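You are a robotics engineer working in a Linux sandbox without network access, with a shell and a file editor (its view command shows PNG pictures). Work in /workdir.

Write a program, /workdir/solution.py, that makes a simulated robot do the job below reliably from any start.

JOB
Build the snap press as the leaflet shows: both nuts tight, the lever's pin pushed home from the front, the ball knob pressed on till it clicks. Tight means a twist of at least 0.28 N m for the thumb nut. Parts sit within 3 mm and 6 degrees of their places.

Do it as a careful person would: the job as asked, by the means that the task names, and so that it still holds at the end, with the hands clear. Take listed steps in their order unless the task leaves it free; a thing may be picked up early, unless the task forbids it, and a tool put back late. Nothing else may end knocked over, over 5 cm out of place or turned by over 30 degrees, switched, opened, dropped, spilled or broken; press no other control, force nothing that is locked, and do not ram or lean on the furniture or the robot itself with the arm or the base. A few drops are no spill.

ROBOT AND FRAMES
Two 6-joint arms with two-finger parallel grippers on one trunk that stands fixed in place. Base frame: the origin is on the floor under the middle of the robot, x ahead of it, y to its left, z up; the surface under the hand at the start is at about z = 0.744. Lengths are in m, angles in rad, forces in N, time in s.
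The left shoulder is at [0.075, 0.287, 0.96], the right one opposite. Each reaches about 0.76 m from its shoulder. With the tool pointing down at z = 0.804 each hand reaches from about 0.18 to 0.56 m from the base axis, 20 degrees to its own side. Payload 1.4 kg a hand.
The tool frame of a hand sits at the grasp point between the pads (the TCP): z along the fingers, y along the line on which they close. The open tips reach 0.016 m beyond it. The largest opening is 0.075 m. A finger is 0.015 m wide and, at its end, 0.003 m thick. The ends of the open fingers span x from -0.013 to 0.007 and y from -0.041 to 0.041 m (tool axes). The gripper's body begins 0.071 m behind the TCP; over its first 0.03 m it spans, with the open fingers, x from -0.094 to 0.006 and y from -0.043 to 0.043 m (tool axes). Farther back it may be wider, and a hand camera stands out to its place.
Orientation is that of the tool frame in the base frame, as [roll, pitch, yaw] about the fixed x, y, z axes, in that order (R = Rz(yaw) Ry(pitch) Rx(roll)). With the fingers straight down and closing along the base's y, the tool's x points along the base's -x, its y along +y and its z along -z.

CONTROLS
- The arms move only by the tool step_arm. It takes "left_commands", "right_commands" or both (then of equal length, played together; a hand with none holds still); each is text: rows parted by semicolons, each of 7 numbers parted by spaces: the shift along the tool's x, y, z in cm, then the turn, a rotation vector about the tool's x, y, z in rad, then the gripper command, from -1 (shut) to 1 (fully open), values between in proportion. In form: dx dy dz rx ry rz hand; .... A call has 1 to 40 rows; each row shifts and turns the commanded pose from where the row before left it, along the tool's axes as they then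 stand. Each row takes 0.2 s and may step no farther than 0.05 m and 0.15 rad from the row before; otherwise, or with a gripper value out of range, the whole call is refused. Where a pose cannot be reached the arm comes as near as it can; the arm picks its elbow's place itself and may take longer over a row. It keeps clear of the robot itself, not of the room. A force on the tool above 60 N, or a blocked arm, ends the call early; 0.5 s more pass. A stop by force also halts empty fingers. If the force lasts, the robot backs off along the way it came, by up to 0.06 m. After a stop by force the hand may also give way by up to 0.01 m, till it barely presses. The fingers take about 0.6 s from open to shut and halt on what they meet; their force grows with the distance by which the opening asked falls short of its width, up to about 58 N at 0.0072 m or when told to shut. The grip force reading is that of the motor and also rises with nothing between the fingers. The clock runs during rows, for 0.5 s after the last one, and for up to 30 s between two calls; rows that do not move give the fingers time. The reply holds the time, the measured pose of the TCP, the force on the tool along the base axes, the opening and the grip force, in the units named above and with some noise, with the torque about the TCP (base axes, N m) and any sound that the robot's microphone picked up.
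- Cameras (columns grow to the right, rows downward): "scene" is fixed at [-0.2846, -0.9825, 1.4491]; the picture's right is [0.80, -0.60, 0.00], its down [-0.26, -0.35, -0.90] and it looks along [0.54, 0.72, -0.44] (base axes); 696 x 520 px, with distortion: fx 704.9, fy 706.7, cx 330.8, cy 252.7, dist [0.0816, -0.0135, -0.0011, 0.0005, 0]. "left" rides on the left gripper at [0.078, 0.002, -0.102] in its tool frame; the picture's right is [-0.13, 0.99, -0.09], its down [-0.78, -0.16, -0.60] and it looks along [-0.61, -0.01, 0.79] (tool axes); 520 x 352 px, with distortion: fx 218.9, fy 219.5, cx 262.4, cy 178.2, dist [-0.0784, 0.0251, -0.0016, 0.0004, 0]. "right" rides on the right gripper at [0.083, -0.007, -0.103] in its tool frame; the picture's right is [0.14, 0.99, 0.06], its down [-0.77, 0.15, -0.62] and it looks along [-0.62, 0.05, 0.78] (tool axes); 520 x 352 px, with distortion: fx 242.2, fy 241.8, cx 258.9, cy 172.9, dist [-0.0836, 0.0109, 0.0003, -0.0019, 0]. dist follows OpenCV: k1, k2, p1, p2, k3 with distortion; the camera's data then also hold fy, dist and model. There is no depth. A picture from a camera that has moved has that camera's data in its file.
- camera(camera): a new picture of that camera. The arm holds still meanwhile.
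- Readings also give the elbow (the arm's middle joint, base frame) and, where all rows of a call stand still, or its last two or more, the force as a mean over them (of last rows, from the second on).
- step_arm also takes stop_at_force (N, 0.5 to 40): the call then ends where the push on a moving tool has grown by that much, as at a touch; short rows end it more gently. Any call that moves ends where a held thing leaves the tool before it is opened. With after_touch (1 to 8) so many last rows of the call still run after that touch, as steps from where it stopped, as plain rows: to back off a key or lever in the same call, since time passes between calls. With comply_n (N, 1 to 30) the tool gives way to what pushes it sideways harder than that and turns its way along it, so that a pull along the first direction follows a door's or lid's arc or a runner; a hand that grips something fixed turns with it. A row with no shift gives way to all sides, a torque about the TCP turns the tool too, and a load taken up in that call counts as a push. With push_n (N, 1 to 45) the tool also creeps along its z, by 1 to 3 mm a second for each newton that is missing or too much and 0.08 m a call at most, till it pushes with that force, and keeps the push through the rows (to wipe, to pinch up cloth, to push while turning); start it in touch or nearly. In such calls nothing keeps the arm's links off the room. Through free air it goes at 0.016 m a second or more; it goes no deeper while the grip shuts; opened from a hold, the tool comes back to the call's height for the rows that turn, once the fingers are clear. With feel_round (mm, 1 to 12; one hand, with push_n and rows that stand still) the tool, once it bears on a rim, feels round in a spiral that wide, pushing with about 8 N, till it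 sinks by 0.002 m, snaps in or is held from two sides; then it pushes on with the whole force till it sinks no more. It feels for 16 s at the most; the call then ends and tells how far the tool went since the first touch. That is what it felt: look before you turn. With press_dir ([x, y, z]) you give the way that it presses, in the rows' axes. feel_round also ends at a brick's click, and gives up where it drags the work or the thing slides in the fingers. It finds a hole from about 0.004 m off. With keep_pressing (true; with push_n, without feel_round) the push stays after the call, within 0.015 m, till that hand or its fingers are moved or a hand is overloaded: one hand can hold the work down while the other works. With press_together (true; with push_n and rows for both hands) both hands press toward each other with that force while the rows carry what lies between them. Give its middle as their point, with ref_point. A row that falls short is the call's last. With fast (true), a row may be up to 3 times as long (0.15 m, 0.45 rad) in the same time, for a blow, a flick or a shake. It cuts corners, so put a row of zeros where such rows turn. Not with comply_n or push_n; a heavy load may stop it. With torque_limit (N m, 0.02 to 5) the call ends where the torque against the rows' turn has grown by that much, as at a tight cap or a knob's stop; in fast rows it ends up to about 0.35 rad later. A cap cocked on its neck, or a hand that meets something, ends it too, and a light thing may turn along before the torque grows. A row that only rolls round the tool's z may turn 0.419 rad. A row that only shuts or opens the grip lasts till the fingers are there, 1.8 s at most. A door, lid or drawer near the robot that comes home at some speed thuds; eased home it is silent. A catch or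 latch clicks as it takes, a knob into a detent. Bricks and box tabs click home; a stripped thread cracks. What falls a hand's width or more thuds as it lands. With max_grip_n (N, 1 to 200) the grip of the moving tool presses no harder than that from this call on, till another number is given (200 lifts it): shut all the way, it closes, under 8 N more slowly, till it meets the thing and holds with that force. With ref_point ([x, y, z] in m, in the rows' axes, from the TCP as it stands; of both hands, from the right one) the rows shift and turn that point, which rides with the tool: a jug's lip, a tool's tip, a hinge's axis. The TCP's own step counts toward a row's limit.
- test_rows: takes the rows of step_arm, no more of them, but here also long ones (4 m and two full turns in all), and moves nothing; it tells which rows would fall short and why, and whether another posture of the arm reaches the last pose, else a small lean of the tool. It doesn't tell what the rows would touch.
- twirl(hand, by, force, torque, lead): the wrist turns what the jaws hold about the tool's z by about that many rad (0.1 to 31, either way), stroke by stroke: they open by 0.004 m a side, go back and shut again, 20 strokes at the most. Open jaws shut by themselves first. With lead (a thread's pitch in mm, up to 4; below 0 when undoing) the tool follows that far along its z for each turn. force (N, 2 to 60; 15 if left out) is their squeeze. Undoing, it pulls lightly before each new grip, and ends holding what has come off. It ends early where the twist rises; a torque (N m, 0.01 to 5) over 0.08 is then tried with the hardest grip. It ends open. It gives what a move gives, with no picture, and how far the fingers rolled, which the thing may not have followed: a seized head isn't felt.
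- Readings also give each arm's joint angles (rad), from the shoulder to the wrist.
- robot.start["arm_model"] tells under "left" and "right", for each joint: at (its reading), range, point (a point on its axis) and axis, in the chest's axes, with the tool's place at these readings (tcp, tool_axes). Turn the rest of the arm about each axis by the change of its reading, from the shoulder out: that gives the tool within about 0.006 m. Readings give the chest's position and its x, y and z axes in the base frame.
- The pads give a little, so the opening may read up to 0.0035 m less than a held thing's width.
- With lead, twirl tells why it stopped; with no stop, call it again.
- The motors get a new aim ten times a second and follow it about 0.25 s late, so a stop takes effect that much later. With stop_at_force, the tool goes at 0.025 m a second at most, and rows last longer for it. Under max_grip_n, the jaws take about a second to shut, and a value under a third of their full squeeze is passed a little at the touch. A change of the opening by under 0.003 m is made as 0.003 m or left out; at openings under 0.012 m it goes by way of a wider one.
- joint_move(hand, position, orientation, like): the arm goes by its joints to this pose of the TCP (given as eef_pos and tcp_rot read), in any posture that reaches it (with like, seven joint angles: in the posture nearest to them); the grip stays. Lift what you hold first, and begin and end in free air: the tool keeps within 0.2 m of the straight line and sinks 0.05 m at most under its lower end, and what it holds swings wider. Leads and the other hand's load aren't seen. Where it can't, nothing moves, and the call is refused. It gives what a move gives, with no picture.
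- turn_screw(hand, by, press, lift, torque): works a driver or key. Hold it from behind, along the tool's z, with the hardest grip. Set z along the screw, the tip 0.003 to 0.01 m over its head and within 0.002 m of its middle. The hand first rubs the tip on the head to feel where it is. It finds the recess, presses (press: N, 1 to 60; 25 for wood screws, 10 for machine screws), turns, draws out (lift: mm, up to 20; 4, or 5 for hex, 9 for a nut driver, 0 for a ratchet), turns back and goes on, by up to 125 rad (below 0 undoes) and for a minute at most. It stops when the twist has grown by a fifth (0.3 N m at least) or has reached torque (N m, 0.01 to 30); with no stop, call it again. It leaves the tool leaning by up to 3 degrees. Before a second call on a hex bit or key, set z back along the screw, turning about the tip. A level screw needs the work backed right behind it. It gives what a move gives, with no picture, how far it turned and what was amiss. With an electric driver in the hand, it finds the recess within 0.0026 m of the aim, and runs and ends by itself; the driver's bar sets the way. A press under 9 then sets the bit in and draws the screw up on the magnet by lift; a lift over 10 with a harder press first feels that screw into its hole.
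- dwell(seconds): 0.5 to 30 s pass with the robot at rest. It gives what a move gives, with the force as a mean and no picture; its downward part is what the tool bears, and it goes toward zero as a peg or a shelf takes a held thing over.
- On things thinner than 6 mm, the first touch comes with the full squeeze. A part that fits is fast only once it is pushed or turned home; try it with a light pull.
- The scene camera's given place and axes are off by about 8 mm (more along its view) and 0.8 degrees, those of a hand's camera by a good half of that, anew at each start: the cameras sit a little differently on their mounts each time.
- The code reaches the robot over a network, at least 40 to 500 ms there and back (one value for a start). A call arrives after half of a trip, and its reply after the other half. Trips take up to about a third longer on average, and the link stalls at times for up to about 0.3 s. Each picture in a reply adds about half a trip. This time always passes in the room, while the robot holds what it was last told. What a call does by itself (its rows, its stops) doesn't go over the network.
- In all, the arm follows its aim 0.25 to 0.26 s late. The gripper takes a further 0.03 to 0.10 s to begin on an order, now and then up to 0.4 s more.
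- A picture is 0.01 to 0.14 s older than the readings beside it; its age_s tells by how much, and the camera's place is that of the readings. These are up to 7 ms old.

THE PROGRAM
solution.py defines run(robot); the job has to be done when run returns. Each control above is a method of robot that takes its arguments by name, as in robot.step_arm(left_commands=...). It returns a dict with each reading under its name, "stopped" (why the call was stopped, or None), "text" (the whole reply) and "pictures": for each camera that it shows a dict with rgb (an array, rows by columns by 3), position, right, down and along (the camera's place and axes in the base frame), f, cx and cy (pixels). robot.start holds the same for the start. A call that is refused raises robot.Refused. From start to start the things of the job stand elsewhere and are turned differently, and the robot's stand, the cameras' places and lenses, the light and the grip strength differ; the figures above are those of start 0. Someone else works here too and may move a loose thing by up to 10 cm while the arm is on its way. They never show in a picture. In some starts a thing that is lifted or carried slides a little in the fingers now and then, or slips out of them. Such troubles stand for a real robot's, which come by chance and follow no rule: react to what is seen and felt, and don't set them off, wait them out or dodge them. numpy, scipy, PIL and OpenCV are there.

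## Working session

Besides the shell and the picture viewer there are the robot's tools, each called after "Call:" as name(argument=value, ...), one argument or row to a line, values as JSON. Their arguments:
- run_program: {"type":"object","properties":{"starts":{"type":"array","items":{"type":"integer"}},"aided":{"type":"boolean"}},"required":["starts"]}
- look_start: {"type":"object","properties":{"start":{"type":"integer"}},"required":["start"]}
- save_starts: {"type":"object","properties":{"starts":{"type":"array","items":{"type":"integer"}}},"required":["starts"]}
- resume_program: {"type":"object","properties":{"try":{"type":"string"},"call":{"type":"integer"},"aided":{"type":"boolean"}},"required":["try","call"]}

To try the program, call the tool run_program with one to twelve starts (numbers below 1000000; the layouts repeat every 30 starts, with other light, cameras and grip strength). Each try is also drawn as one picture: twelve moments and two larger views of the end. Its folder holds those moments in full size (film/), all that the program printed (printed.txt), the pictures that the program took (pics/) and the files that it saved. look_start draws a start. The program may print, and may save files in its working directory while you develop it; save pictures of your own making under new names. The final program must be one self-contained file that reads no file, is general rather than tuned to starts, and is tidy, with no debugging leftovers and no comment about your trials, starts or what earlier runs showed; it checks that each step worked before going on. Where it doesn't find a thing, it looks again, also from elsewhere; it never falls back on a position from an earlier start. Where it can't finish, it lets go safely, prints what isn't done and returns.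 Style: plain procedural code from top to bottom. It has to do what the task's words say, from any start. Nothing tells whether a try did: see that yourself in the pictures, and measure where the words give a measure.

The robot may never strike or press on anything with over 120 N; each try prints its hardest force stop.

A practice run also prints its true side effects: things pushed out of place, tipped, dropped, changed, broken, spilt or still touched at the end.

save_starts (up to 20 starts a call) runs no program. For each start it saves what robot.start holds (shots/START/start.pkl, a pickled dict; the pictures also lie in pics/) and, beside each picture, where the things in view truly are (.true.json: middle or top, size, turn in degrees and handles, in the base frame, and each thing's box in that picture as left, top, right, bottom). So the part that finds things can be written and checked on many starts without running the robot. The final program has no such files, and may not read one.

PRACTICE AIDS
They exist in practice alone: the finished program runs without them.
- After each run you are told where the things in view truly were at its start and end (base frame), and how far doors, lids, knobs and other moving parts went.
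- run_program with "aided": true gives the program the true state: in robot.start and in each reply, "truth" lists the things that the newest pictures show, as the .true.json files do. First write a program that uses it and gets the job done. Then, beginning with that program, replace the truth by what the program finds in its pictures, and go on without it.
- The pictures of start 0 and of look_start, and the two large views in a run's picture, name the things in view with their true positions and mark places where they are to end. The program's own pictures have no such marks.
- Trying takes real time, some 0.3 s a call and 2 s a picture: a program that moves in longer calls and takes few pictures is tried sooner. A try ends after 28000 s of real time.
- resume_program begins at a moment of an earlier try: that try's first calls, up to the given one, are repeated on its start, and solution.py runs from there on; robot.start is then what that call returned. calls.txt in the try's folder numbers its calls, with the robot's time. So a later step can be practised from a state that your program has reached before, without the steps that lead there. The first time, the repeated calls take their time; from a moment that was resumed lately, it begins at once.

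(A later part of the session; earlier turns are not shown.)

View /workdir/view/a.png

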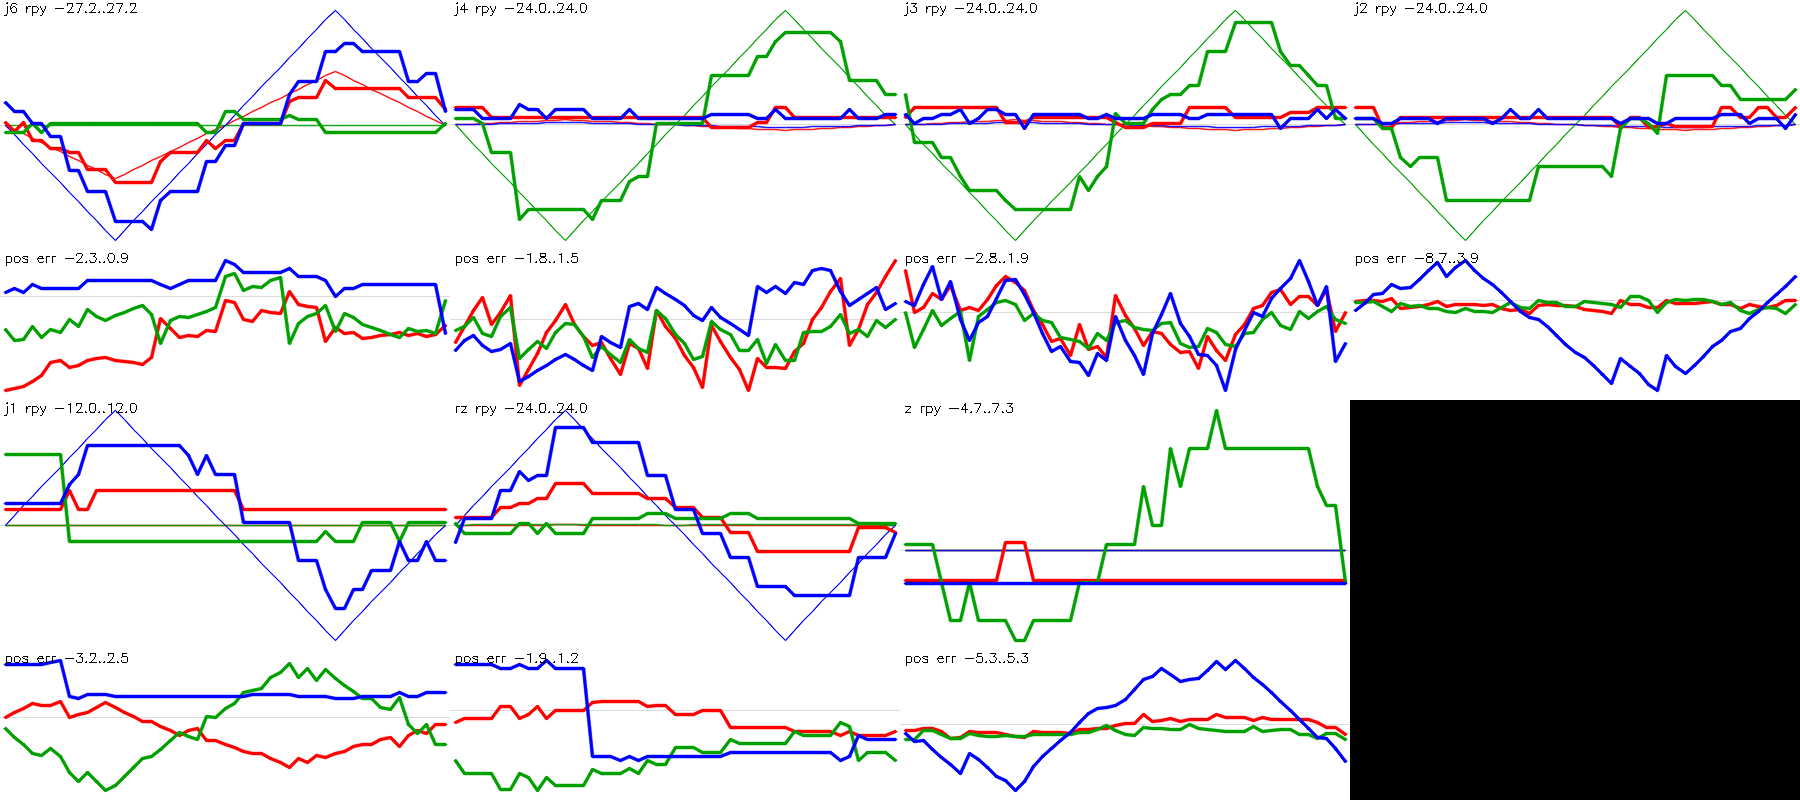

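```bash
cd /workdir; ls; wc -l src/*.py tools/*.py; cat src/a_geometry.py src/b_shapes.py
```

```text
pics
runs
shots
solution.py
src
start0
survey
tools
view
  149 src/a_geometry.py
  122 src/b_shapes.py
  167 src/c_belief.py
  191 src/d_vision.py
  136 src/e_search.py
   60 src/f_motion.py
   29 tools/boxpose.py
    8 tools/bp2.py
   13 tools/crop.py
   37 tools/d1.py
   60 tools/dev.py
   14 tools/ed.py
   14 tools/f1.py
   32 tools/f2.py
   30 tools/f3.py
   32 tools/i1.py
   12 tools/i2.py
   43 tools/kin.py
   36 tools/lib.py
   11 tools/mont.py
  128 tools/shape.py
   12 tools/show.py
   14 tools/sv.py
   10 tools/t1.py
   26 tools/t2.py
   37 tools/t3.py
    4 tools/t3b.py
   26 tools/t4.py
   10 tools/t5.py
   14 tools/t6.py
   15 tools/tab.py
   13 tools/vis0.py
 1505 total
"""Builds the snap press with two arms, guided by the hand cameras.

The parts are modelled by their edges. A Kalman filter fits these edges to every picture and so
keeps track of the parts and of the errors of the arms' readings. Grasps and paths are searched
against the same models. Poses are 4 x 4 matrices; shapes are given in mm, all else is in m.
"""
import itertools

import cv2
import numpy as np
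from scipy.spatial import ConvexHull
from scipy.spatial.transform import Rotation

HANDS = ('left', 'right')
OTHER = {'left': 'right', 'right': 'left'}
DEG = np.pi / 180
MM = 0.001
EX, EY, EZ = np.eye(3)

# ---------------------------------------------------------------- poses


def pose(position=(0, 0, 0), rotvec=(0, 0, 0)):
    position, rotvec = np.broadcast_arrays(np.asarray(position, float), np.asarray(rotvec, float))
    out = np.zeros(position.shape[:-1] + (4, 4))
    out[..., :3, :3] = Rotation.from_rotvec(np.array(rotvec).reshape(-1, 3)).as_matrix().reshape(out[..., :3, :3].shape)
    out[..., :3, 3] = position
    out[..., 3, 3] = 1
    return out


def shift(x=0.0, y=0.0, z=0.0):
    return pose(np.stack(np.broadcast_arrays(x, y, z), -1))


def turn(axis, degrees):
    return pose(rotvec=np.asarray(degrees, float)[..., None] * DEG * axis)


def inverse(frame):
    out = frame.copy()
    out[..., :3, :3] = np.swapaxes(frame[..., :3, :3], -1, -2)
    out[..., :3, 3:] = -out[..., :3, :3] @ frame[..., :3, 3:]
    return out


def apply(frame, points):
    return points @ np.swapaxes(frame[..., :3, :3], -1, -2) + frame[..., None, :3, 3]


def rotvec_of(frame):
    return Rotation.from_matrix(frame[..., :3, :3].reshape(-1, 3, 3)).as_rotvec().reshape(frame.shape[:-2] + (3,))


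def nudged(frame, step):
    """Shifts a frame by step[:3] and turns it about its own origin by step[3:], in the outer axes."""
    out = pose(rotvec=step[..., 3:6]) @ frame
    out[..., :3, 3] = frame[..., :3, 3] + step[..., :3]
    return out


def difference(frame, start):
    """The step that nudges start into frame."""
    return np.concatenate([frame[..., :3, 3] - start[..., :3, 3], rotvec_of(frame @ inverse(start))], -1)


def length(vectors):
    return np.sqrt((vectors * vectors).sum(-1))


def unit(vectors):
    return vectors / (length(vectors)[..., None] + 1e-12)


def grid(*values):
    return [a.ravel() for a in np.meshgrid(*values, indexing='ij')]


def pointing(yaw=0.0, pitch=0.0, roll=0.0):
    """A tool that points down, then leans by pitch towards the heading yaw (degrees)."""
    return turn(EZ, yaw) @ turn(EY, 180 - np.asarray(pitch)) @ turn(EZ, roll)


# ---------------------------------------------------------------- the arms

FOOT = {'left': np.array([0.06, 0.3, 0.96]), 'right': np.array([0.06, -0.3, 0.96])}
LINKS = np.array([[0, 0, 0], [0.02, 0, 0], [0, 0, 0.264], [0.245, 0, 0.06], [0.0739, 0, 0], [0, 0, 0]])
AXES = np.array([EZ, EY, EY, EY, EZ, EX])
FLANGE = shift(0.1664, 0, -0.044) @ turn(EY, 90)
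LOWEST = np.array([-2.5, -1.535, -1.535, -1.535, -1.535, -2.059])
HIGHEST = np.array([2.5, 2.059, 1.483, 1.535, 1.535, 2.059])
STRETCHED = -np.arctan2(0.245, 0.06)
STIFFNESS = np.array([80, 80, 80, 10, 10, 10])
OPEN = 0.075


def joint_frames(hand, joints):
    """The frames of the six joints and of the tool."""
    steps = pose(LINKS, joints[..., None] * AXES)
    frames = [pose(FOOT[hand]) @ steps[..., 0, :, :]]
    for k in range(1, 6):
        frames.append(frames[-1] @ steps[..., k, :, :])
    return frames + [frames[-1] @ FLANGE]


def tool_at(hand, joints):
    return joint_frames(hand, joints)[6]


def joints_for(hand, tool):
    """The joint angles that reach a tool pose; out of reach, the elbow comes out stretched."""
    wrist = tool @ inverse(FLANGE)
    place = wrist[..., :3, 3] - FOOT[hand]
    q1 = np.arctan2(place[..., 1], place[..., 0])
    rest = turn(EZ, -q1 / DEG) @ wrist
    pitch = np.arctan2(-rest[..., 2, 0], rest[..., 0, 0])
    q5 = np.arcsin(np.clip(rest[..., 1, 0], -1, 1))
    q6 = np.arctan2(-rest[..., 1, 2], rest[..., 1, 1])
    out = length(place[..., :2]) - LINKS[1, 0] - LINKS[4, 0] * np.cos(pitch)
    up = place[..., 2] + LINKS[4, 0] * np.sin(pitch)
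    upper, fore = length(LINKS[2:4])
    bend = np.arccos(np.clip((out ** 2 + up ** 2 - upper ** 2 - fore ** 2) / (2 * upper * fore), -1, 1))
    q2 = np.arctan2(out, up) - np.arctan2(fore * np.sin(bend), upper + fore * np.cos(bend))
    q3 = bend + STRETCHED
    return np.stack([q1, q2, q3, pitch - q2 - q3, q5, q6], -1)


def room_to_move(joints):
    """The angle left before a joint meets its stop or the elbow is all but stretched."""
    stops = np.minimum(joints - LOWEST, HIGHEST - joints).min(-1)
    return np.minimum(stops, (joints[..., 2] - STRETCHED - 0.3) / 2)


def jacobian(hand, joints):
    frames = np.array(joint_frames(hand, joints))
    axes = np.einsum('kij,kj->ki', frames[:6, :3, :3], AXES)
    return np.hstack([np.cross(axes, frames[6, :3, 3] - frames[:6, :3, 3]), axes]).T


def weight_torques(hand, joints):
    frames = np.array(joint_frames(hand, joints))
    at = frames[:, :3, 3]
    masses = ((1, 1.2, (at[1] + at[2]) / 2), (2, 0.85, (at[2] + at[3]) / 2), (3, 0.45, at[4]), (5, 1.0, (at[5] + at[6]) / 2))
    moments = np.zeros((6, 3))
    for link, mass, centre in masses:
        moments[:link + 1] += np.cross(centre - at[:link + 1], -9.81 * mass * EZ)
    return np.einsum('kij,kj,ki->k', frames[:6, :3, :3], AXES, moments)


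# ---------------------------------------------------------------- shapes
# A piece is (solids, edges). A solid is (planes, centre, projector, radius): the inside of its
# planes and of a ball or cylinder. An edge row holds a point, the tangent, the normals of the two
# faces, and the radius by which the outline of something round stands off from that point.


def edge_rows(points, tangents, first=(0, 0, 0), second=(0, 0, 0), radius=0.0):
    columns = np.broadcast_arrays(points, tangents, first, second)
    return np.hstack([*columns, np.full((len(columns[0]), 1), radius)])


def line(a, b, first=(0, 0, 0), second=(0, 0, 0), radius=0.0):
    a, b = np.array([a, b], float)
    count = int(np.clip(length(b - a) / 2.5, 1, 40))
    return edge_rows(a + np.outer((np.arange(count) + 0.5) / count, b - a), unit(b - a), first, second, radius)


def spokes(radius, axis):
    angles = np.linspace(0, 360, int(8 + 1.6 * radius), endpoint=False)
    return apply(turn(axis, angles), np.roll(axis, 1)[None])[:, 0]


def prism(corners):
    corners = np.array(list(corners), float)
    planes = np.unique(ConvexHull(corners).equations.round(6) + 0.0, axis=0)
    touches = np.abs(corners @ planes[:, :3].T + planes[:, 3]) < 0.01
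    edges = []
    for i, j in itertools.combinations(range(len(planes)), 2):
        ends = corners[touches[:, i] & touches[:, j]]
        if len(ends) == 2:
            edges.append(line(*ends, planes[i, :3], planes[j, :3]))
    centre = corners.mean(0)
    return [(planes, centre, np.eye(3), length(corners - centre).max())], edges


def box(xs, ys, zs):
    return prism(itertools.product(xs, ys, zs))


def rod(radius, span, at=(0, 0, 0), axis=EZ):
    ends, out = at + np.outer(span, axis), spokes(radius, axis)
    planes = np.array([[*-axis, ends[0] @ axis], [*axis, -ends[1] @ axis]])
    edges = [edge_rows(end + radius * out, np.cross(axis, out), cap[:3], out) for end, cap in zip(ends, planes)]
    edges += [line(*ends, radius=side * radius) for side in (-1, 1)]
    return [(planes, ends.mean(0), np.eye(3) - np.outer(axis, axis), radius)], edges


def bore(radius, span, at=(0, 0, 0), axis=EZ):
    out = spokes(radius, axis)
    return [], [edge_rows(at + level * axis + radius * out, np.cross(axis, out), side * axis, side * axis)
                for level, side in zip(span, (-1, 1))]


def window(half, span):
    corners = half * np.array([(1, 1), (-1, 1), (-1, -1), (1, -1)])
    return [], [line((*corners[k - 1], level), (*corners[k], level), side * EZ, side * EZ)
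                for k in range(4) for level, side in zip(span, (-1, 1))]


def ball(radius, height):
    tangents = Rotation.random(48, 0).apply(EX)
    return [(np.array([[0, 0, -1, 0]]), height * EZ, np.eye(3), radius)], [edge_rows(height * EZ, tangents, radius=radius)]


def distance_to(solids, points):
    """A lower bound of the distance; negative inside."""
    return np.min([np.maximum((points @ planes[:, :3].T + planes[:, 3]).max(-1), length((points - centre) @ projector) - radius)
                   for planes, centre, projector, radius in solids], 0)


def shape(colour, *pieces, painted=1):
    """The first solids have the colour. Short edges, which tell the most, tend to come first."""
    solids = [solid for piece in pieces for solid in piece[0]]
    lines = [rows for piece in pieces for rows in piece[1]]
    edges = np.vstack(lines)[np.argsort(np.hstack([RANDOM.exponential(len(rows) ** 0.7, len(rows)) for rows in lines]))]
    filled = sum(distance_to(solids, edges[:, :3] + a * edges[:, 6:9] + b * edges[:, 9:12]) < -0.05
                 for a, b in ((0.3, 0.3), (0.3, -0.3), (-0.3, 0.3)))
    edges = edges[(filled % 2 == 0) | (edges[:, 12] != 0)]
    girth = np.abs(edges[:, 12:]) * np.sqrt(np.maximum(1 - edges[:, 3:6] ** 2, 0))
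    low, high = (edges[:, :3] - girth).min(0), (edges[:, :3] + girth).max(0)
    inside = low + (high - low) * (np.outer(np.arange(2000), [0.8192, 0.6710, 0.5497]) % 1)
    inside = inside[distance_to(solids[:painted], inside) < -1]
    return dict(colour=colour, solids=solids, edges=edges, low=low, high=high, inside=inside[:25], middle=inside.mean(0))


RANDOM = np.random.default_rng(0)
POSTS = [(0, 70, 0), (0, -70, 0)]
PIVOT = (0, -24, 47)
LEAFLET = shape('paper', prism((x + dx, y, z) for x, z in ((0, 9), (148, 269)) for dx in (0, 3) for y in (-214, 214)),
                (box((3, 196), (-214, 214), (0, 6))[0], []))
SHAPES = {
    'base': shape('green', box((-47.5, 51), (-100, 100), (0, 17)), box((-12, 12), (-122, 122), (0, 7)),
                  box((-14, 14), (-14, 14), (17, 31)), bore(6.1, (17, 31)),
                  *[rod(7, (17, 102), at) for at in POSTS], *[rod(3.7, (102, 127), at) for at in POSTS],
                  rod(2.6, (17, 35), (39, 28, 0)), rod(2.6, (17, 35), (39, -28, 0))),
    'die table': shape('white', box((-26, 26), (-42, 42), (0, 14)), window(14.5, (0, 14))),
    'lower die': shape('dark', rod(11, (0, 11)), rod(5.6, (-13, 0))),
    'fence': shape('yellow', box((-8, 8), (-42, 42), (0, 27)), bore(3.3, (0, 27), (0, 28, 0)), bore(3.3, (0, 27), (0, -28, 0))),
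    'spring': shape('red', rod(10.2, (0, 50))),
    'guide bar': shape('white', box((-15, 15), (-88, 88), (0, 12)), bore(6.4, (0, 12)), *[bore(7.5, (0, 12), at) for at in POSTS]),
    'ram': shape('steel', rod(6, (8, 62)), rod(10, (0, 8)), rod(6, (-26, 0))),
    'head': shape('green', box((-15, 15), (-88, 88), (0, 14)), box((5.5, 12), (-37, -13), (14, 58)),
                  box((-12, -5.5), (-37, -13), (14, 58)), box((-5.5, 5.5), (-37, -13), (14, 37)),
                  bore(6.4, (0, 14)), bore(4.1, (-12, 12), PIVOT, EX), *[bore(4.4, (0, 14), at) for at in POSTS]),
    'nut': shape('dark', rod(13.2, (0, 13)), bore(5.8, (0, 13)), bore(4.3, (0, 13))),
    'lever': shape('dark', box((-5, 5), (-9, 110), (-9, 9)), bore(4.2, (-5, 5), axis=EX),
                   rod(5, (110, 133), axis=EY), rod(8, (133, 138), axis=EY), rod(5, (138, 158), axis=EY), painted=3),
    'pin': shape('yellow', rod(9, (0, 14)), rod(3.7, (-27, 0))),
    'knob': shape('red', ball(16.6, 13.8)),
    'rack': shape('wood', box((-28, 28), (-84, 84), (0, 36))),
    'peg board': shape('wood', box((-26, 26), (-108, 108), (0, 13.5))),
    'parts board': shape('wood', box((-114, 114), (-73, 73), (0, 6)), box((-114, 114), (43, 52.5), (6, 17.5)),
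                         box((-114, 114), (-52.5, -43), (6, 17.5))),
    'other board': shape('wood', box((-57, 57), (-57, 57), (0, 13.5)), (box((-46, 46), (-46, 46), (13.5, 42))[0], [])),
    'leaflet': LEAFLET,
}
FINGER_RIM = np.array([(6.5, 0, 16), (6.5, 2.7, 16), (6.5, 5.3, 2), (6.5, 6.9, -8), (6.5, 10.4, -18), (6.5, 15.5, -30)])
FINGER = prism([(6, 0, 16), (-6, 0, 16), (6, 3, 16), (-6, 3, 16), (-50, 0, -45), (-50, 21, -45),
                (10, 0, -62), (10, 27, -62), (-56, 0, -62), (-56, 27, -62)])[0]
PALM = box((-94, 11), (-52, 52), (-190, -59))[0]
```

```bash
cd /workdir; cat src/c_belief.py src/d_vision.py
```

```text
# ---------------------------------------------------------------- what is known
# A thing has a frame (in the room, or in the hand that holds it) and a size. An arm has errors:
# 6 joint offsets, 4 sags, 6 for its foot, 7 that change as it moves, and 6 for its camera's mount.

ARM_DOUBT = np.r_[[0.02] * 3, [0.05] * 3, 0.001, 0.001, 0.005, 0.005, [0.006] * 3, [0.015] * 3,
                  0.0025, [0.0004] * 3, [0.002] * 3, [0.0045] * 3, [0.006] * 3]
PLAY = slice(16, 23)
arms = {}
things = {}
state = {}


def begin(robot):
    things.clear()
    state.update(robot=robot, shots=[], spread=np.diag(np.r_[ARM_DOUBT, ARM_DOUBT, np.zeros(7 * 22)] ** 2))
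    for k, hand in enumerate(HANDS):
        arms[hand] = dict(errors=np.zeros(len(ARM_DOUBT)), slots=np.arange(len(ARM_DOUBT)) + k * len(ARM_DOUBT))
        arms[hand]['errors'][6:10] = 0.0012, 0.0012, 0.008, 0.008
    take_readings(robot.start)
    for hand, arm in arms.items():
        arm['mount'] = inverse(arm['read']) @ camera_reading(robot.start['pictures'][hand])


def camera_reading(picture):
    axes = Rotation.from_matrix(np.c_[picture['right'], picture['down'], picture['along']])
    return pose(picture['position'], axes.as_rotvec())


def take_readings(reply):
    state['readings'] = reply
    for hand, arm in arms.items():
        read = pose(reply[hand + '_eef_pos'], Rotation.from_euler('xyz', reply[hand + '_tcp_rot']).as_rotvec())
        joints = joints_for(hand, read)
        moved = np.abs(joints - arm.get('joints', joints))
        arm.update(read=read, joints=joints, width=reply[hand + '_width'], squeeze=reply[hand + '_grip_force'],
                   force=np.array(reply.get(hand + '_mean force', reply[hand + '_ft_force'])),
                   torque=np.array(reply[hand + '_ft_torque']))
        sag = np.diag(weight_torques(hand, joints))[:, 1:5]
        arm['to_joints'] = np.hstack([np.eye(6), sag, np.zeros((6, 6)), np.eye(6, 1), np.zeros((6, 12))])
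        arm['to_tool'] = np.hstack([np.zeros((6, 10)), lever_arm(read[:3, 3] - FOOT[hand]), np.eye(6, 13, 1)])
        kept = np.exp(-np.maximum(np.r_[moved[0], [moved.sum() / 40] * 6] - 0.0002, 0) / 0.02)
        slots, spread = arm['slots'][PLAY], state['spread']
        arm['errors'][PLAY] *= kept
        spread[slots] *= kept[:, None]
        spread[:, slots] *= kept
        spread[slots, slots] += (1 - kept ** 2) * ARM_DOUBT[PLAY] ** 2
    correct(np.zeros(len(state['spread'])))


def lever_arm(offset):
    """Carries a small step of a rigid body over to a point that lies at this offset."""
    out = np.eye(6)
    out[:3, 3:] = np.cross(offset, np.eye(3))
    return out


def in_axes_of(frame):
    out = np.eye(7)
    out[:6, :6] = np.kron(np.eye(2), frame[:3, :3].T)
    return out


def correct(change):
    for hand, arm in arms.items():
        errors = arm['errors'] = arm['errors'] + change[arm['slots']]
        arm['tool'] = nudged(tool_at(hand, arm['joints'] + arm['to_joints'] @ errors), arm['to_tool'] @ errors)
    for thing in things.values():
        step = change[thing['slots']]
        thing['frame'] = nudged(thing['frame'], step)
        thing['size'] *= 1 + step[6]


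def fuse(slopes, surprise, noise):
    """The Kalman update by a measurement that differs by surprise from what was expected."""
    cross = slopes @ state['spread']
    gain = np.linalg.solve(cross @ slopes.T + np.diag(np.square(noise) + np.zeros(len(slopes))), cross).T
    spread = state['spread'] - gain @ cross
    state['spread'] = (spread + spread.T) / 2
    correct(gain @ surprise)


def camera_frame(hand):
    arm = arms[hand]
    return arm['tool'] @ nudged(arm['mount'], arm['errors'][-6:])


def frame_of(name):
    thing = things[name]
    return arms[thing['hand']]['tool'] @ thing['frame'] if thing['hand'] else thing['frame']


def tool_slopes(hand, point):
    """How a point that rides with the tool shifts and turns with each unknown."""
    arm = arms[hand]
    out = np.zeros((7, len(state['spread'])))
    out[:6, arm['slots']] = lever_arm(point - arm['tool'][:3, 3]) @ (jacobian(hand, arm['joints']) @ arm['to_joints'] + arm['to_tool'])
    return out


def camera_slopes(hand, point):
    out = tool_slopes(hand, point)
    out[:6, arms[hand]['slots'][-6:]] = lever_arm(point - camera_frame(hand)[:3, 3]) @ in_axes_of(arms[hand]['tool']).T[:6, :6]
    return out


def slopes_of(name, point=None):
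    thing, origin = things[name], frame_of(name)[:3, 3]
    out = np.eye(7, len(state['spread']), thing['slots'][0])
    if thing['hand']:
        out = in_axes_of(arms[thing['hand']]['tool']).T @ out + tool_slopes(thing['hand'], origin)
    if point is not None:
        out[:6] = lever_arm(point - origin) @ out[:6]
    return out


def believe(name, frame, size, slopes, doubt, hand=None):
    """Sets a thing anew: it follows the other unknowns by slopes, and is doubted beyond that."""
    slots = 2 * len(ARM_DOUBT) + 7 * len(things) + np.arange(7)
    thing = things.setdefault(name, dict(slots=slots, shape=SHAPES[kind_of(name)], built=False))
    if hand:
        frame, slopes = inverse(arms[hand]['tool']) @ frame, in_axes_of(arms[hand]['tool']) @ slopes
    thing.update(frame=frame, size=size, hand=hand, lost=False)
    spread, slots = state['spread'], thing['slots']
    cross = slopes @ spread
    spread[slots], spread[:, slots] = cross, cross.T
    spread[np.ix_(slots, slots)] = cross @ slopes.T
    loosen(name, doubt)


def loosen(name, doubt):
    slots = things[name]['slots']
    state['spread'][slots, slots] += np.square(doubt) + 1e-12


def doubt_of(across, up, tilt, yaw, size=0.0):
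    """From mm and degrees."""
    return np.array([across * MM, across * MM, up * MM, tilt * DEG, tilt * DEG, yaw * DEG, size])


def believe_on(name, support, place, doubt):
    """Sets a thing at a place (mm) in the frame of its support."""
    frame = placed(support, place)
    believe(name, frame, things[support]['size'], slopes_of(support, frame[:3, 3]), doubt)


def scaled(place, size):
    out = place.copy()
    out[..., :3, 3] *= size * MM
    return out


def placed(support, place):
    return frame_of(support) @ scaled(place, things[support]['size'])


def kind_of(name):
    return name.rstrip(' 12')


def present():
    return [name for name, thing in things.items() if not thing['lost']]


def table_height():
    return things['base']['frame'][2, 3]


# ---------------------------------------------------------------- pictures

CANVAS = np.array([580, 390])
MIRROR = np.diag([1.0, -1, 1, 1])


def develop(hand, picture):
    """Undoes the distortion and works out the edges and colours of a picture."""
    lens = np.array([[picture['f'], 0, picture['cx']], [0, picture['fy'], picture['cy']], [0, 0, 1]])
    ideal = np.array([[picture['f'], 0, CANVAS[0] / 2], [0, picture['f'], CANVAS[1] / 2], [0, 0, 1]])
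    maps = cv2.initUndistortRectifyMap(lens, np.array(picture['dist']), None, ideal, tuple(CANVAS), cv2.CV_32FC1)
    rgb = cv2.remap(np.float32(picture['rgb']), *maps, cv2.INTER_CUBIC, borderMode=cv2.BORDER_REPLICATE)
    valid = cv2.remap(np.ones(picture['rgb'].shape[:2], np.uint8), *maps, cv2.INTER_NEAREST)
    shot = dict(hand=hand, f=picture['f'], rgb=rgb, camera=camera_frame(hand), readings=state['readings'], seen={})
    shot['valid'] = cv2.erode(valid, np.ones((9, 9)), borderValue=0)
    shot['clear'] = cv2.erode(np.uint8(depth_map(shot, gripper_solids(hand)) > 0.5), np.ones((9, 9))) * shot['valid']
    rgb = np.maximum(rgb, 0) * (120 / np.median(rgb[shot['clear'] > 0][::7] + 1, axis=0))
    grey = rgb @ np.float32([0.3, 0.59, 0.11])
    shot['image'] = cv2.GaussianBlur(np.dstack([grey, 0.7 * (rgb[..., 0] - grey), 0.5 * (rgb[..., 2] - grey)]), (0, 0), 0.5)
    red, green, blue = np.moveaxis(np.log(cv2.GaussianBlur(rgb, (0, 0), 1) + 8), 2, 0)
    plain = ramp(np.abs(red - green) + np.abs(green - blue), 0.5, 0.25)
    light = green - np.log(cv2.medianBlur(np.uint8(np.minimum(grey * 0.7, 255)), 81) / np.float32(0.7) + 8)
    shot['colours'] = dict(
        green=ramp(green - red, 0.12, 0.3), red=ramp(red - green, 0.5, 0.8) * ramp(green - blue, 1.0, 0.6),
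        yellow=ramp(green - blue, 0.4, 0.9), wood=ramp(red - blue, 0.25, 0.5) * ramp(red - green, 0.8, 0.55),
        white=ramp(light, 0.05, 0.35) * plain, paper=ramp(grey, 110, 160) * plain, steel=plain,
        dark=ramp(np.maximum(red, green) - np.log(128), -0.3, -0.8))
    smooth = cv2.GaussianBlur(shot['image'], (0, 0), 0.7)
    gx, gy = cv2.Sobel(smooth, -1, 1, 0) / 8, cv2.Sobel(smooth, -1, 0, 1) / 8
    xx, xy, yy = (gx * gx).sum(2), (gx * gy).sum(2), (gy * gy).sum(2)
    shot['lines'] = np.dstack([xx - yy, 2 * xy]) * (shot['valid'] / (xx + yy + 16))[..., None]
    return shot


def ramp(values, none, full):
    return np.float32(np.clip((values - none) / (full - none), 0, 1))


def sample(image, pixels, method=cv2.INTER_LINEAR):
    return cv2.remap(image, np.float32(np.clip(pixels, -50, 1000)), None, method)


def gripper_solids(hand):
    tool, half = arms[hand]['tool'], shift(y=arms[hand]['width'] / 2)
    return [(PALM, tool, 1), (FINGER, tool @ half, 1), (FINGER, tool @ MIRROR @ half, 1)]


def depth_behind(eye, points, bodies, grown=-0.15):
    """How far points lie behind the first of the bodies (solids, frame, size), these being grown by some mm."""
    free = np.ones(len(points))
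    for solids, frame, size in bodies:
        local = apply(inverse(frame), np.vstack([eye, points])) / (size * MM)
        start, rays = local[0], local[1:] - local[0]
        for planes, centre, projector, radius in solids:
            origin, course = (start - centre) @ projector, rays @ projector
            a, b = (course * course).sum(1), course @ origin
            root = np.sqrt(np.maximum(b * b - a * (origin @ origin - (radius + grown) ** 2), 0))
            if root.any():
                rates = planes[:, :3] @ rays.T + 1e-9
                crossing = (grown - planes[:, :3] @ start - planes[:, 3])[:, None] / rates
                enter = np.maximum(np.where(rates < 0, crossing, 0).max(0), (-b - root) / a)
                leave = np.minimum(np.where(rates > 0, crossing, 1).min(0), (-b + root) / a)
                free = np.where(enter < np.minimum(leave, free), enter, free)
    return (1 - free) * length(points - eye)


def depth_map(shot, bodies):
    columns, rows = np.meshgrid(np.arange(2, CANVAS[0], 5), np.arange(2, CANVAS[1], 5))
    rays = np.c_[(np.c_[columns.ravel(), rows.ravel()] - CANVAS / 2) / shot['f'], np.ones(rows.size)]
    depth = 1 - depth_behind(shot['camera'][:3, 3], apply(shot['camera'], rays), bodies, 1) / length(rays)
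    return np.float32(depth).reshape(rows.shape).repeat(5, 0).repeat(5, 1)


def outline(edges, frame, size, f):
    """Projects edges by frames in the camera's axes: points, pixels, normals, and which face the camera."""
    rotation, size = np.swapaxes(frame[..., :3, :3], -1, -2), np.float32(size * MM)[..., None]
    points, tangents = apply(frame, edges[:, :3] * size[..., None]), edges[:, 3:6] @ rotation
    towards = -(points @ frame[..., :3, :3])
    facing = ((towards * edges[:, 6:9]).sum(-1) >= 0) | ((towards * edges[:, 9:12]).sum(-1) >= 0)
    if edges[:, 12].any():
        sideways, radius = np.cross(tangents, points), edges[:, 12] * size
        points = points + sideways * (radius / np.sqrt(np.maximum((sideways * sideways).sum(-1) - radius ** 2, 1e-5)))[..., None]
    flat = points[..., :2] / np.maximum(points[..., 2:], 0.02)
    normals = unit(tangents[..., :2] - flat * tangents[..., 2:])[..., ::-1] * np.float32([1, -1])
    return points, flat * f + np.float32(CANVAS / 2), normals, facing & (points[..., 2] > 0.03)


def doubled(normals):
    return np.stack([normals[..., 0] ** 2 - normals[..., 1] ** 2, 2 * normals[..., 0] * normals[..., 1]], -1)


def visible_edges(shot, edges, frame, size, bodies):
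    camera = shot['camera']
    points, pixels, normals, shown = outline(edges, inverse(camera) @ frame, size, shot['f'])
    shown &= sample(shot['valid'], pixels[None], cv2.INTER_NEAREST)[0] > 0
    if shown.any():
        sight = camera[:3, 3], apply(camera, points[shown])
        shown[shown] = np.maximum(depth_behind(*sight, bodies), depth_behind(*sight, shot['grippers'], 1.2)) < 1.2 * MM
    cells = np.c_[pixels // 3, doubled(normals) > 0.5][shown] @ [4000, 4, 2, 1]
    return edges[shown][np.sort(np.unique(cells, return_index=True)[1])][:260]


def all_bodies(without=()):
    return [(things[name]['shape']['solids'], frame_of(name), things[name]['size']) for name in present() if name not in without]


def nearest_edges(shot, pixels, normals, reach):
    """How far along its normal each pixel is from an edge in the picture, and how clear that edge is."""
    steps = np.arange(-reach - 1, reach + 1.01, 0.5)
    across = pixels[:, None] + steps[:, None] * normals[:, None]
    along = (normals[:, ::-1] * [1, -1])[:, None]
    profile = sum(sample(shot['image'], across + k * along, cv2.INTER_CUBIC) for k in (-1, 0, 1)) / 3
    slope = length(profile[:, 2:] - profile[:, :-2])
    before, here, after, steps = slope[:, :-2], slope[:, 1:-1], slope[:, 2:], steps[2:-2]
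    clarity = ((here > before) & (here >= after) & (here > 2.5)) * here / (here + 5)
    best = np.arange(len(pixels)), (clarity * np.exp(-(steps / reach) ** 2)).argmax(1)
    return (steps + 0.25 * np.clip((before - after) / np.minimum(before - 2 * here + after, -1e-6), -1, 1))[best], clarity[best]


def fit_edges(shot, edges, frame, size, spread):
    """The step of a frame (camera's axes) and size that lays the edges on the picture's; its weight; the share that fits."""
    def project(step):
        moved = nudged(frame, step)
        points, pixels, normals, _ = outline(edges, moved, size * (1 + step[6]), shot['f'])
        offsets = (points - moved[:3, 3])[:, None]
        motion = np.hstack([np.eye(3) + 0 * offsets, np.cross(np.eye(3), offsets), offsets]) / points[:, None, 2:]
        return pixels, normals, shot['f'] * motion[..., :2] - (pixels - CANVAS / 2)[:, None] * motion[..., 2:]

    root = np.linalg.cholesky(spread + 1e-11 * np.eye(7))
    best = np.zeros(7)
    pixels, normals, flow = project(best)
    scatter = np.sqrt(np.einsum('nik,ij,njk->', flow, spread, flow) / len(flow) / 2)
    if scatter > 1.2:
        tries = 1.2 * RANDOM.normal(size=(int(min(200 * scatter, 2000)), 7))
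        for blur in np.geomspace(min(scatter / 2 + 0.5, 5), 1, 5):
            lines = sample(cv2.GaussianBlur(shot['lines'], (0, 0), blur), pixels[:120] + np.tensordot(tries @ root.T, flow[:120], (1, 1)))
            merit = (lines * doubled(normals[:120])).sum(2).mean(1) - 0.001 * (tries * tries).sum(1)
            tries = np.tile(tries[np.argsort(-merit)[:10]], (30, 1))
            tries[10:] += RANDOM.normal(size=(290, 7)) * 0.6 * blur / scatter
        best = tries[0]
    for reach in (3, 2, 1.5):
        pixels, normals, flow = project(root @ best)
        offsets, clarity = nearest_edges(shot, pixels, normals, reach)
        slopes = (flow * normals[:, None]).sum(2)
        rows = slopes @ root
        wanted = offsets + rows @ best
        for tolerance in (reach, reach / 2, 0.6):
            agree = clarity / (1 + ((wanted - rows @ best) / tolerance) ** 2) ** 2
            weights = agree / (0.3 ** 2 * (1 + len(agree) / 30))
            best = np.linalg.solve((rows.T * weights) @ rows + np.eye(7), (rows.T * weights) @ wanted)
    share = np.mean(clarity * (np.abs(wanted - rows @ best) < 0.7))
    return root @ best, (slopes.T * weights) @ slopes, (slopes.T * weights) @ wanted, share, length(best)


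def fuse_fit(slopes, weight, pull):
    values, vectors = np.linalg.eigh(weight)
    values = np.sqrt(np.maximum(values, 1e-3))
    fuse((vectors * values).T @ slopes, pull @ vectors / values, 1.0)


def fit_fingers(shot):
    """Corrects the camera's mount by the outline of the empty fingers."""
    hand = shot['hand']
    tool, camera = arms[hand]['tool'], camera_frame(hand)
    rims = [(FINGER_RIM + EY * arms[hand]['width'] / MM / 2) * [1, side, 1] for side in (-1, 1)]
    edges = np.vstack([line(a, b) for rim in rims for a, b in [*zip(rim, rim[1:]), rim[:2], rim[:2]]])
    slopes = in_axes_of(camera) @ (tool_slopes(hand, tool[:3, 3]) - camera_slopes(hand, tool[:3, 3]))
    _, weight, pull, share, _ = fit_edges(shot, edges, inverse(camera) @ tool, 1, slopes @ state['spread'] @ slopes.T)
    if share > 0.6:
        fuse_fit(slopes, weight, pull)
    return share


def fit_thing(shot, name, least=0.4):
    """Fits a thing to a picture. Gives the share of its edges that fit, or None if too few are in view."""
    thing, frame = things[name], frame_of(name)
    camera = shot['camera'] = camera_frame(shot['hand'])
    shot['grippers'] = gripper_solids('left') + gripper_solids('right')
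    edges = visible_edges(shot, thing['shape']['edges'], frame, thing['size'], all_bodies())
    if len(edges) < max(14, 0.1 * len(thing['shape']['edges'])):
        return None
    slopes = in_axes_of(camera) @ (slopes_of(name) - camera_slopes(shot['hand'], frame[:3, 3]))
    _, weight, pull, share, strain = fit_edges(shot, edges, inverse(camera) @ frame, thing['size'], slopes @ state['spread'] @ slopes.T)
    if share > least:
        fuse_fit(slopes, weight, pull)
        shot['camera'] = camera_frame(shot['hand'])
    shot['seen'][name] = share
    shot.setdefault('strain', {})[name] = strain
    return share
```

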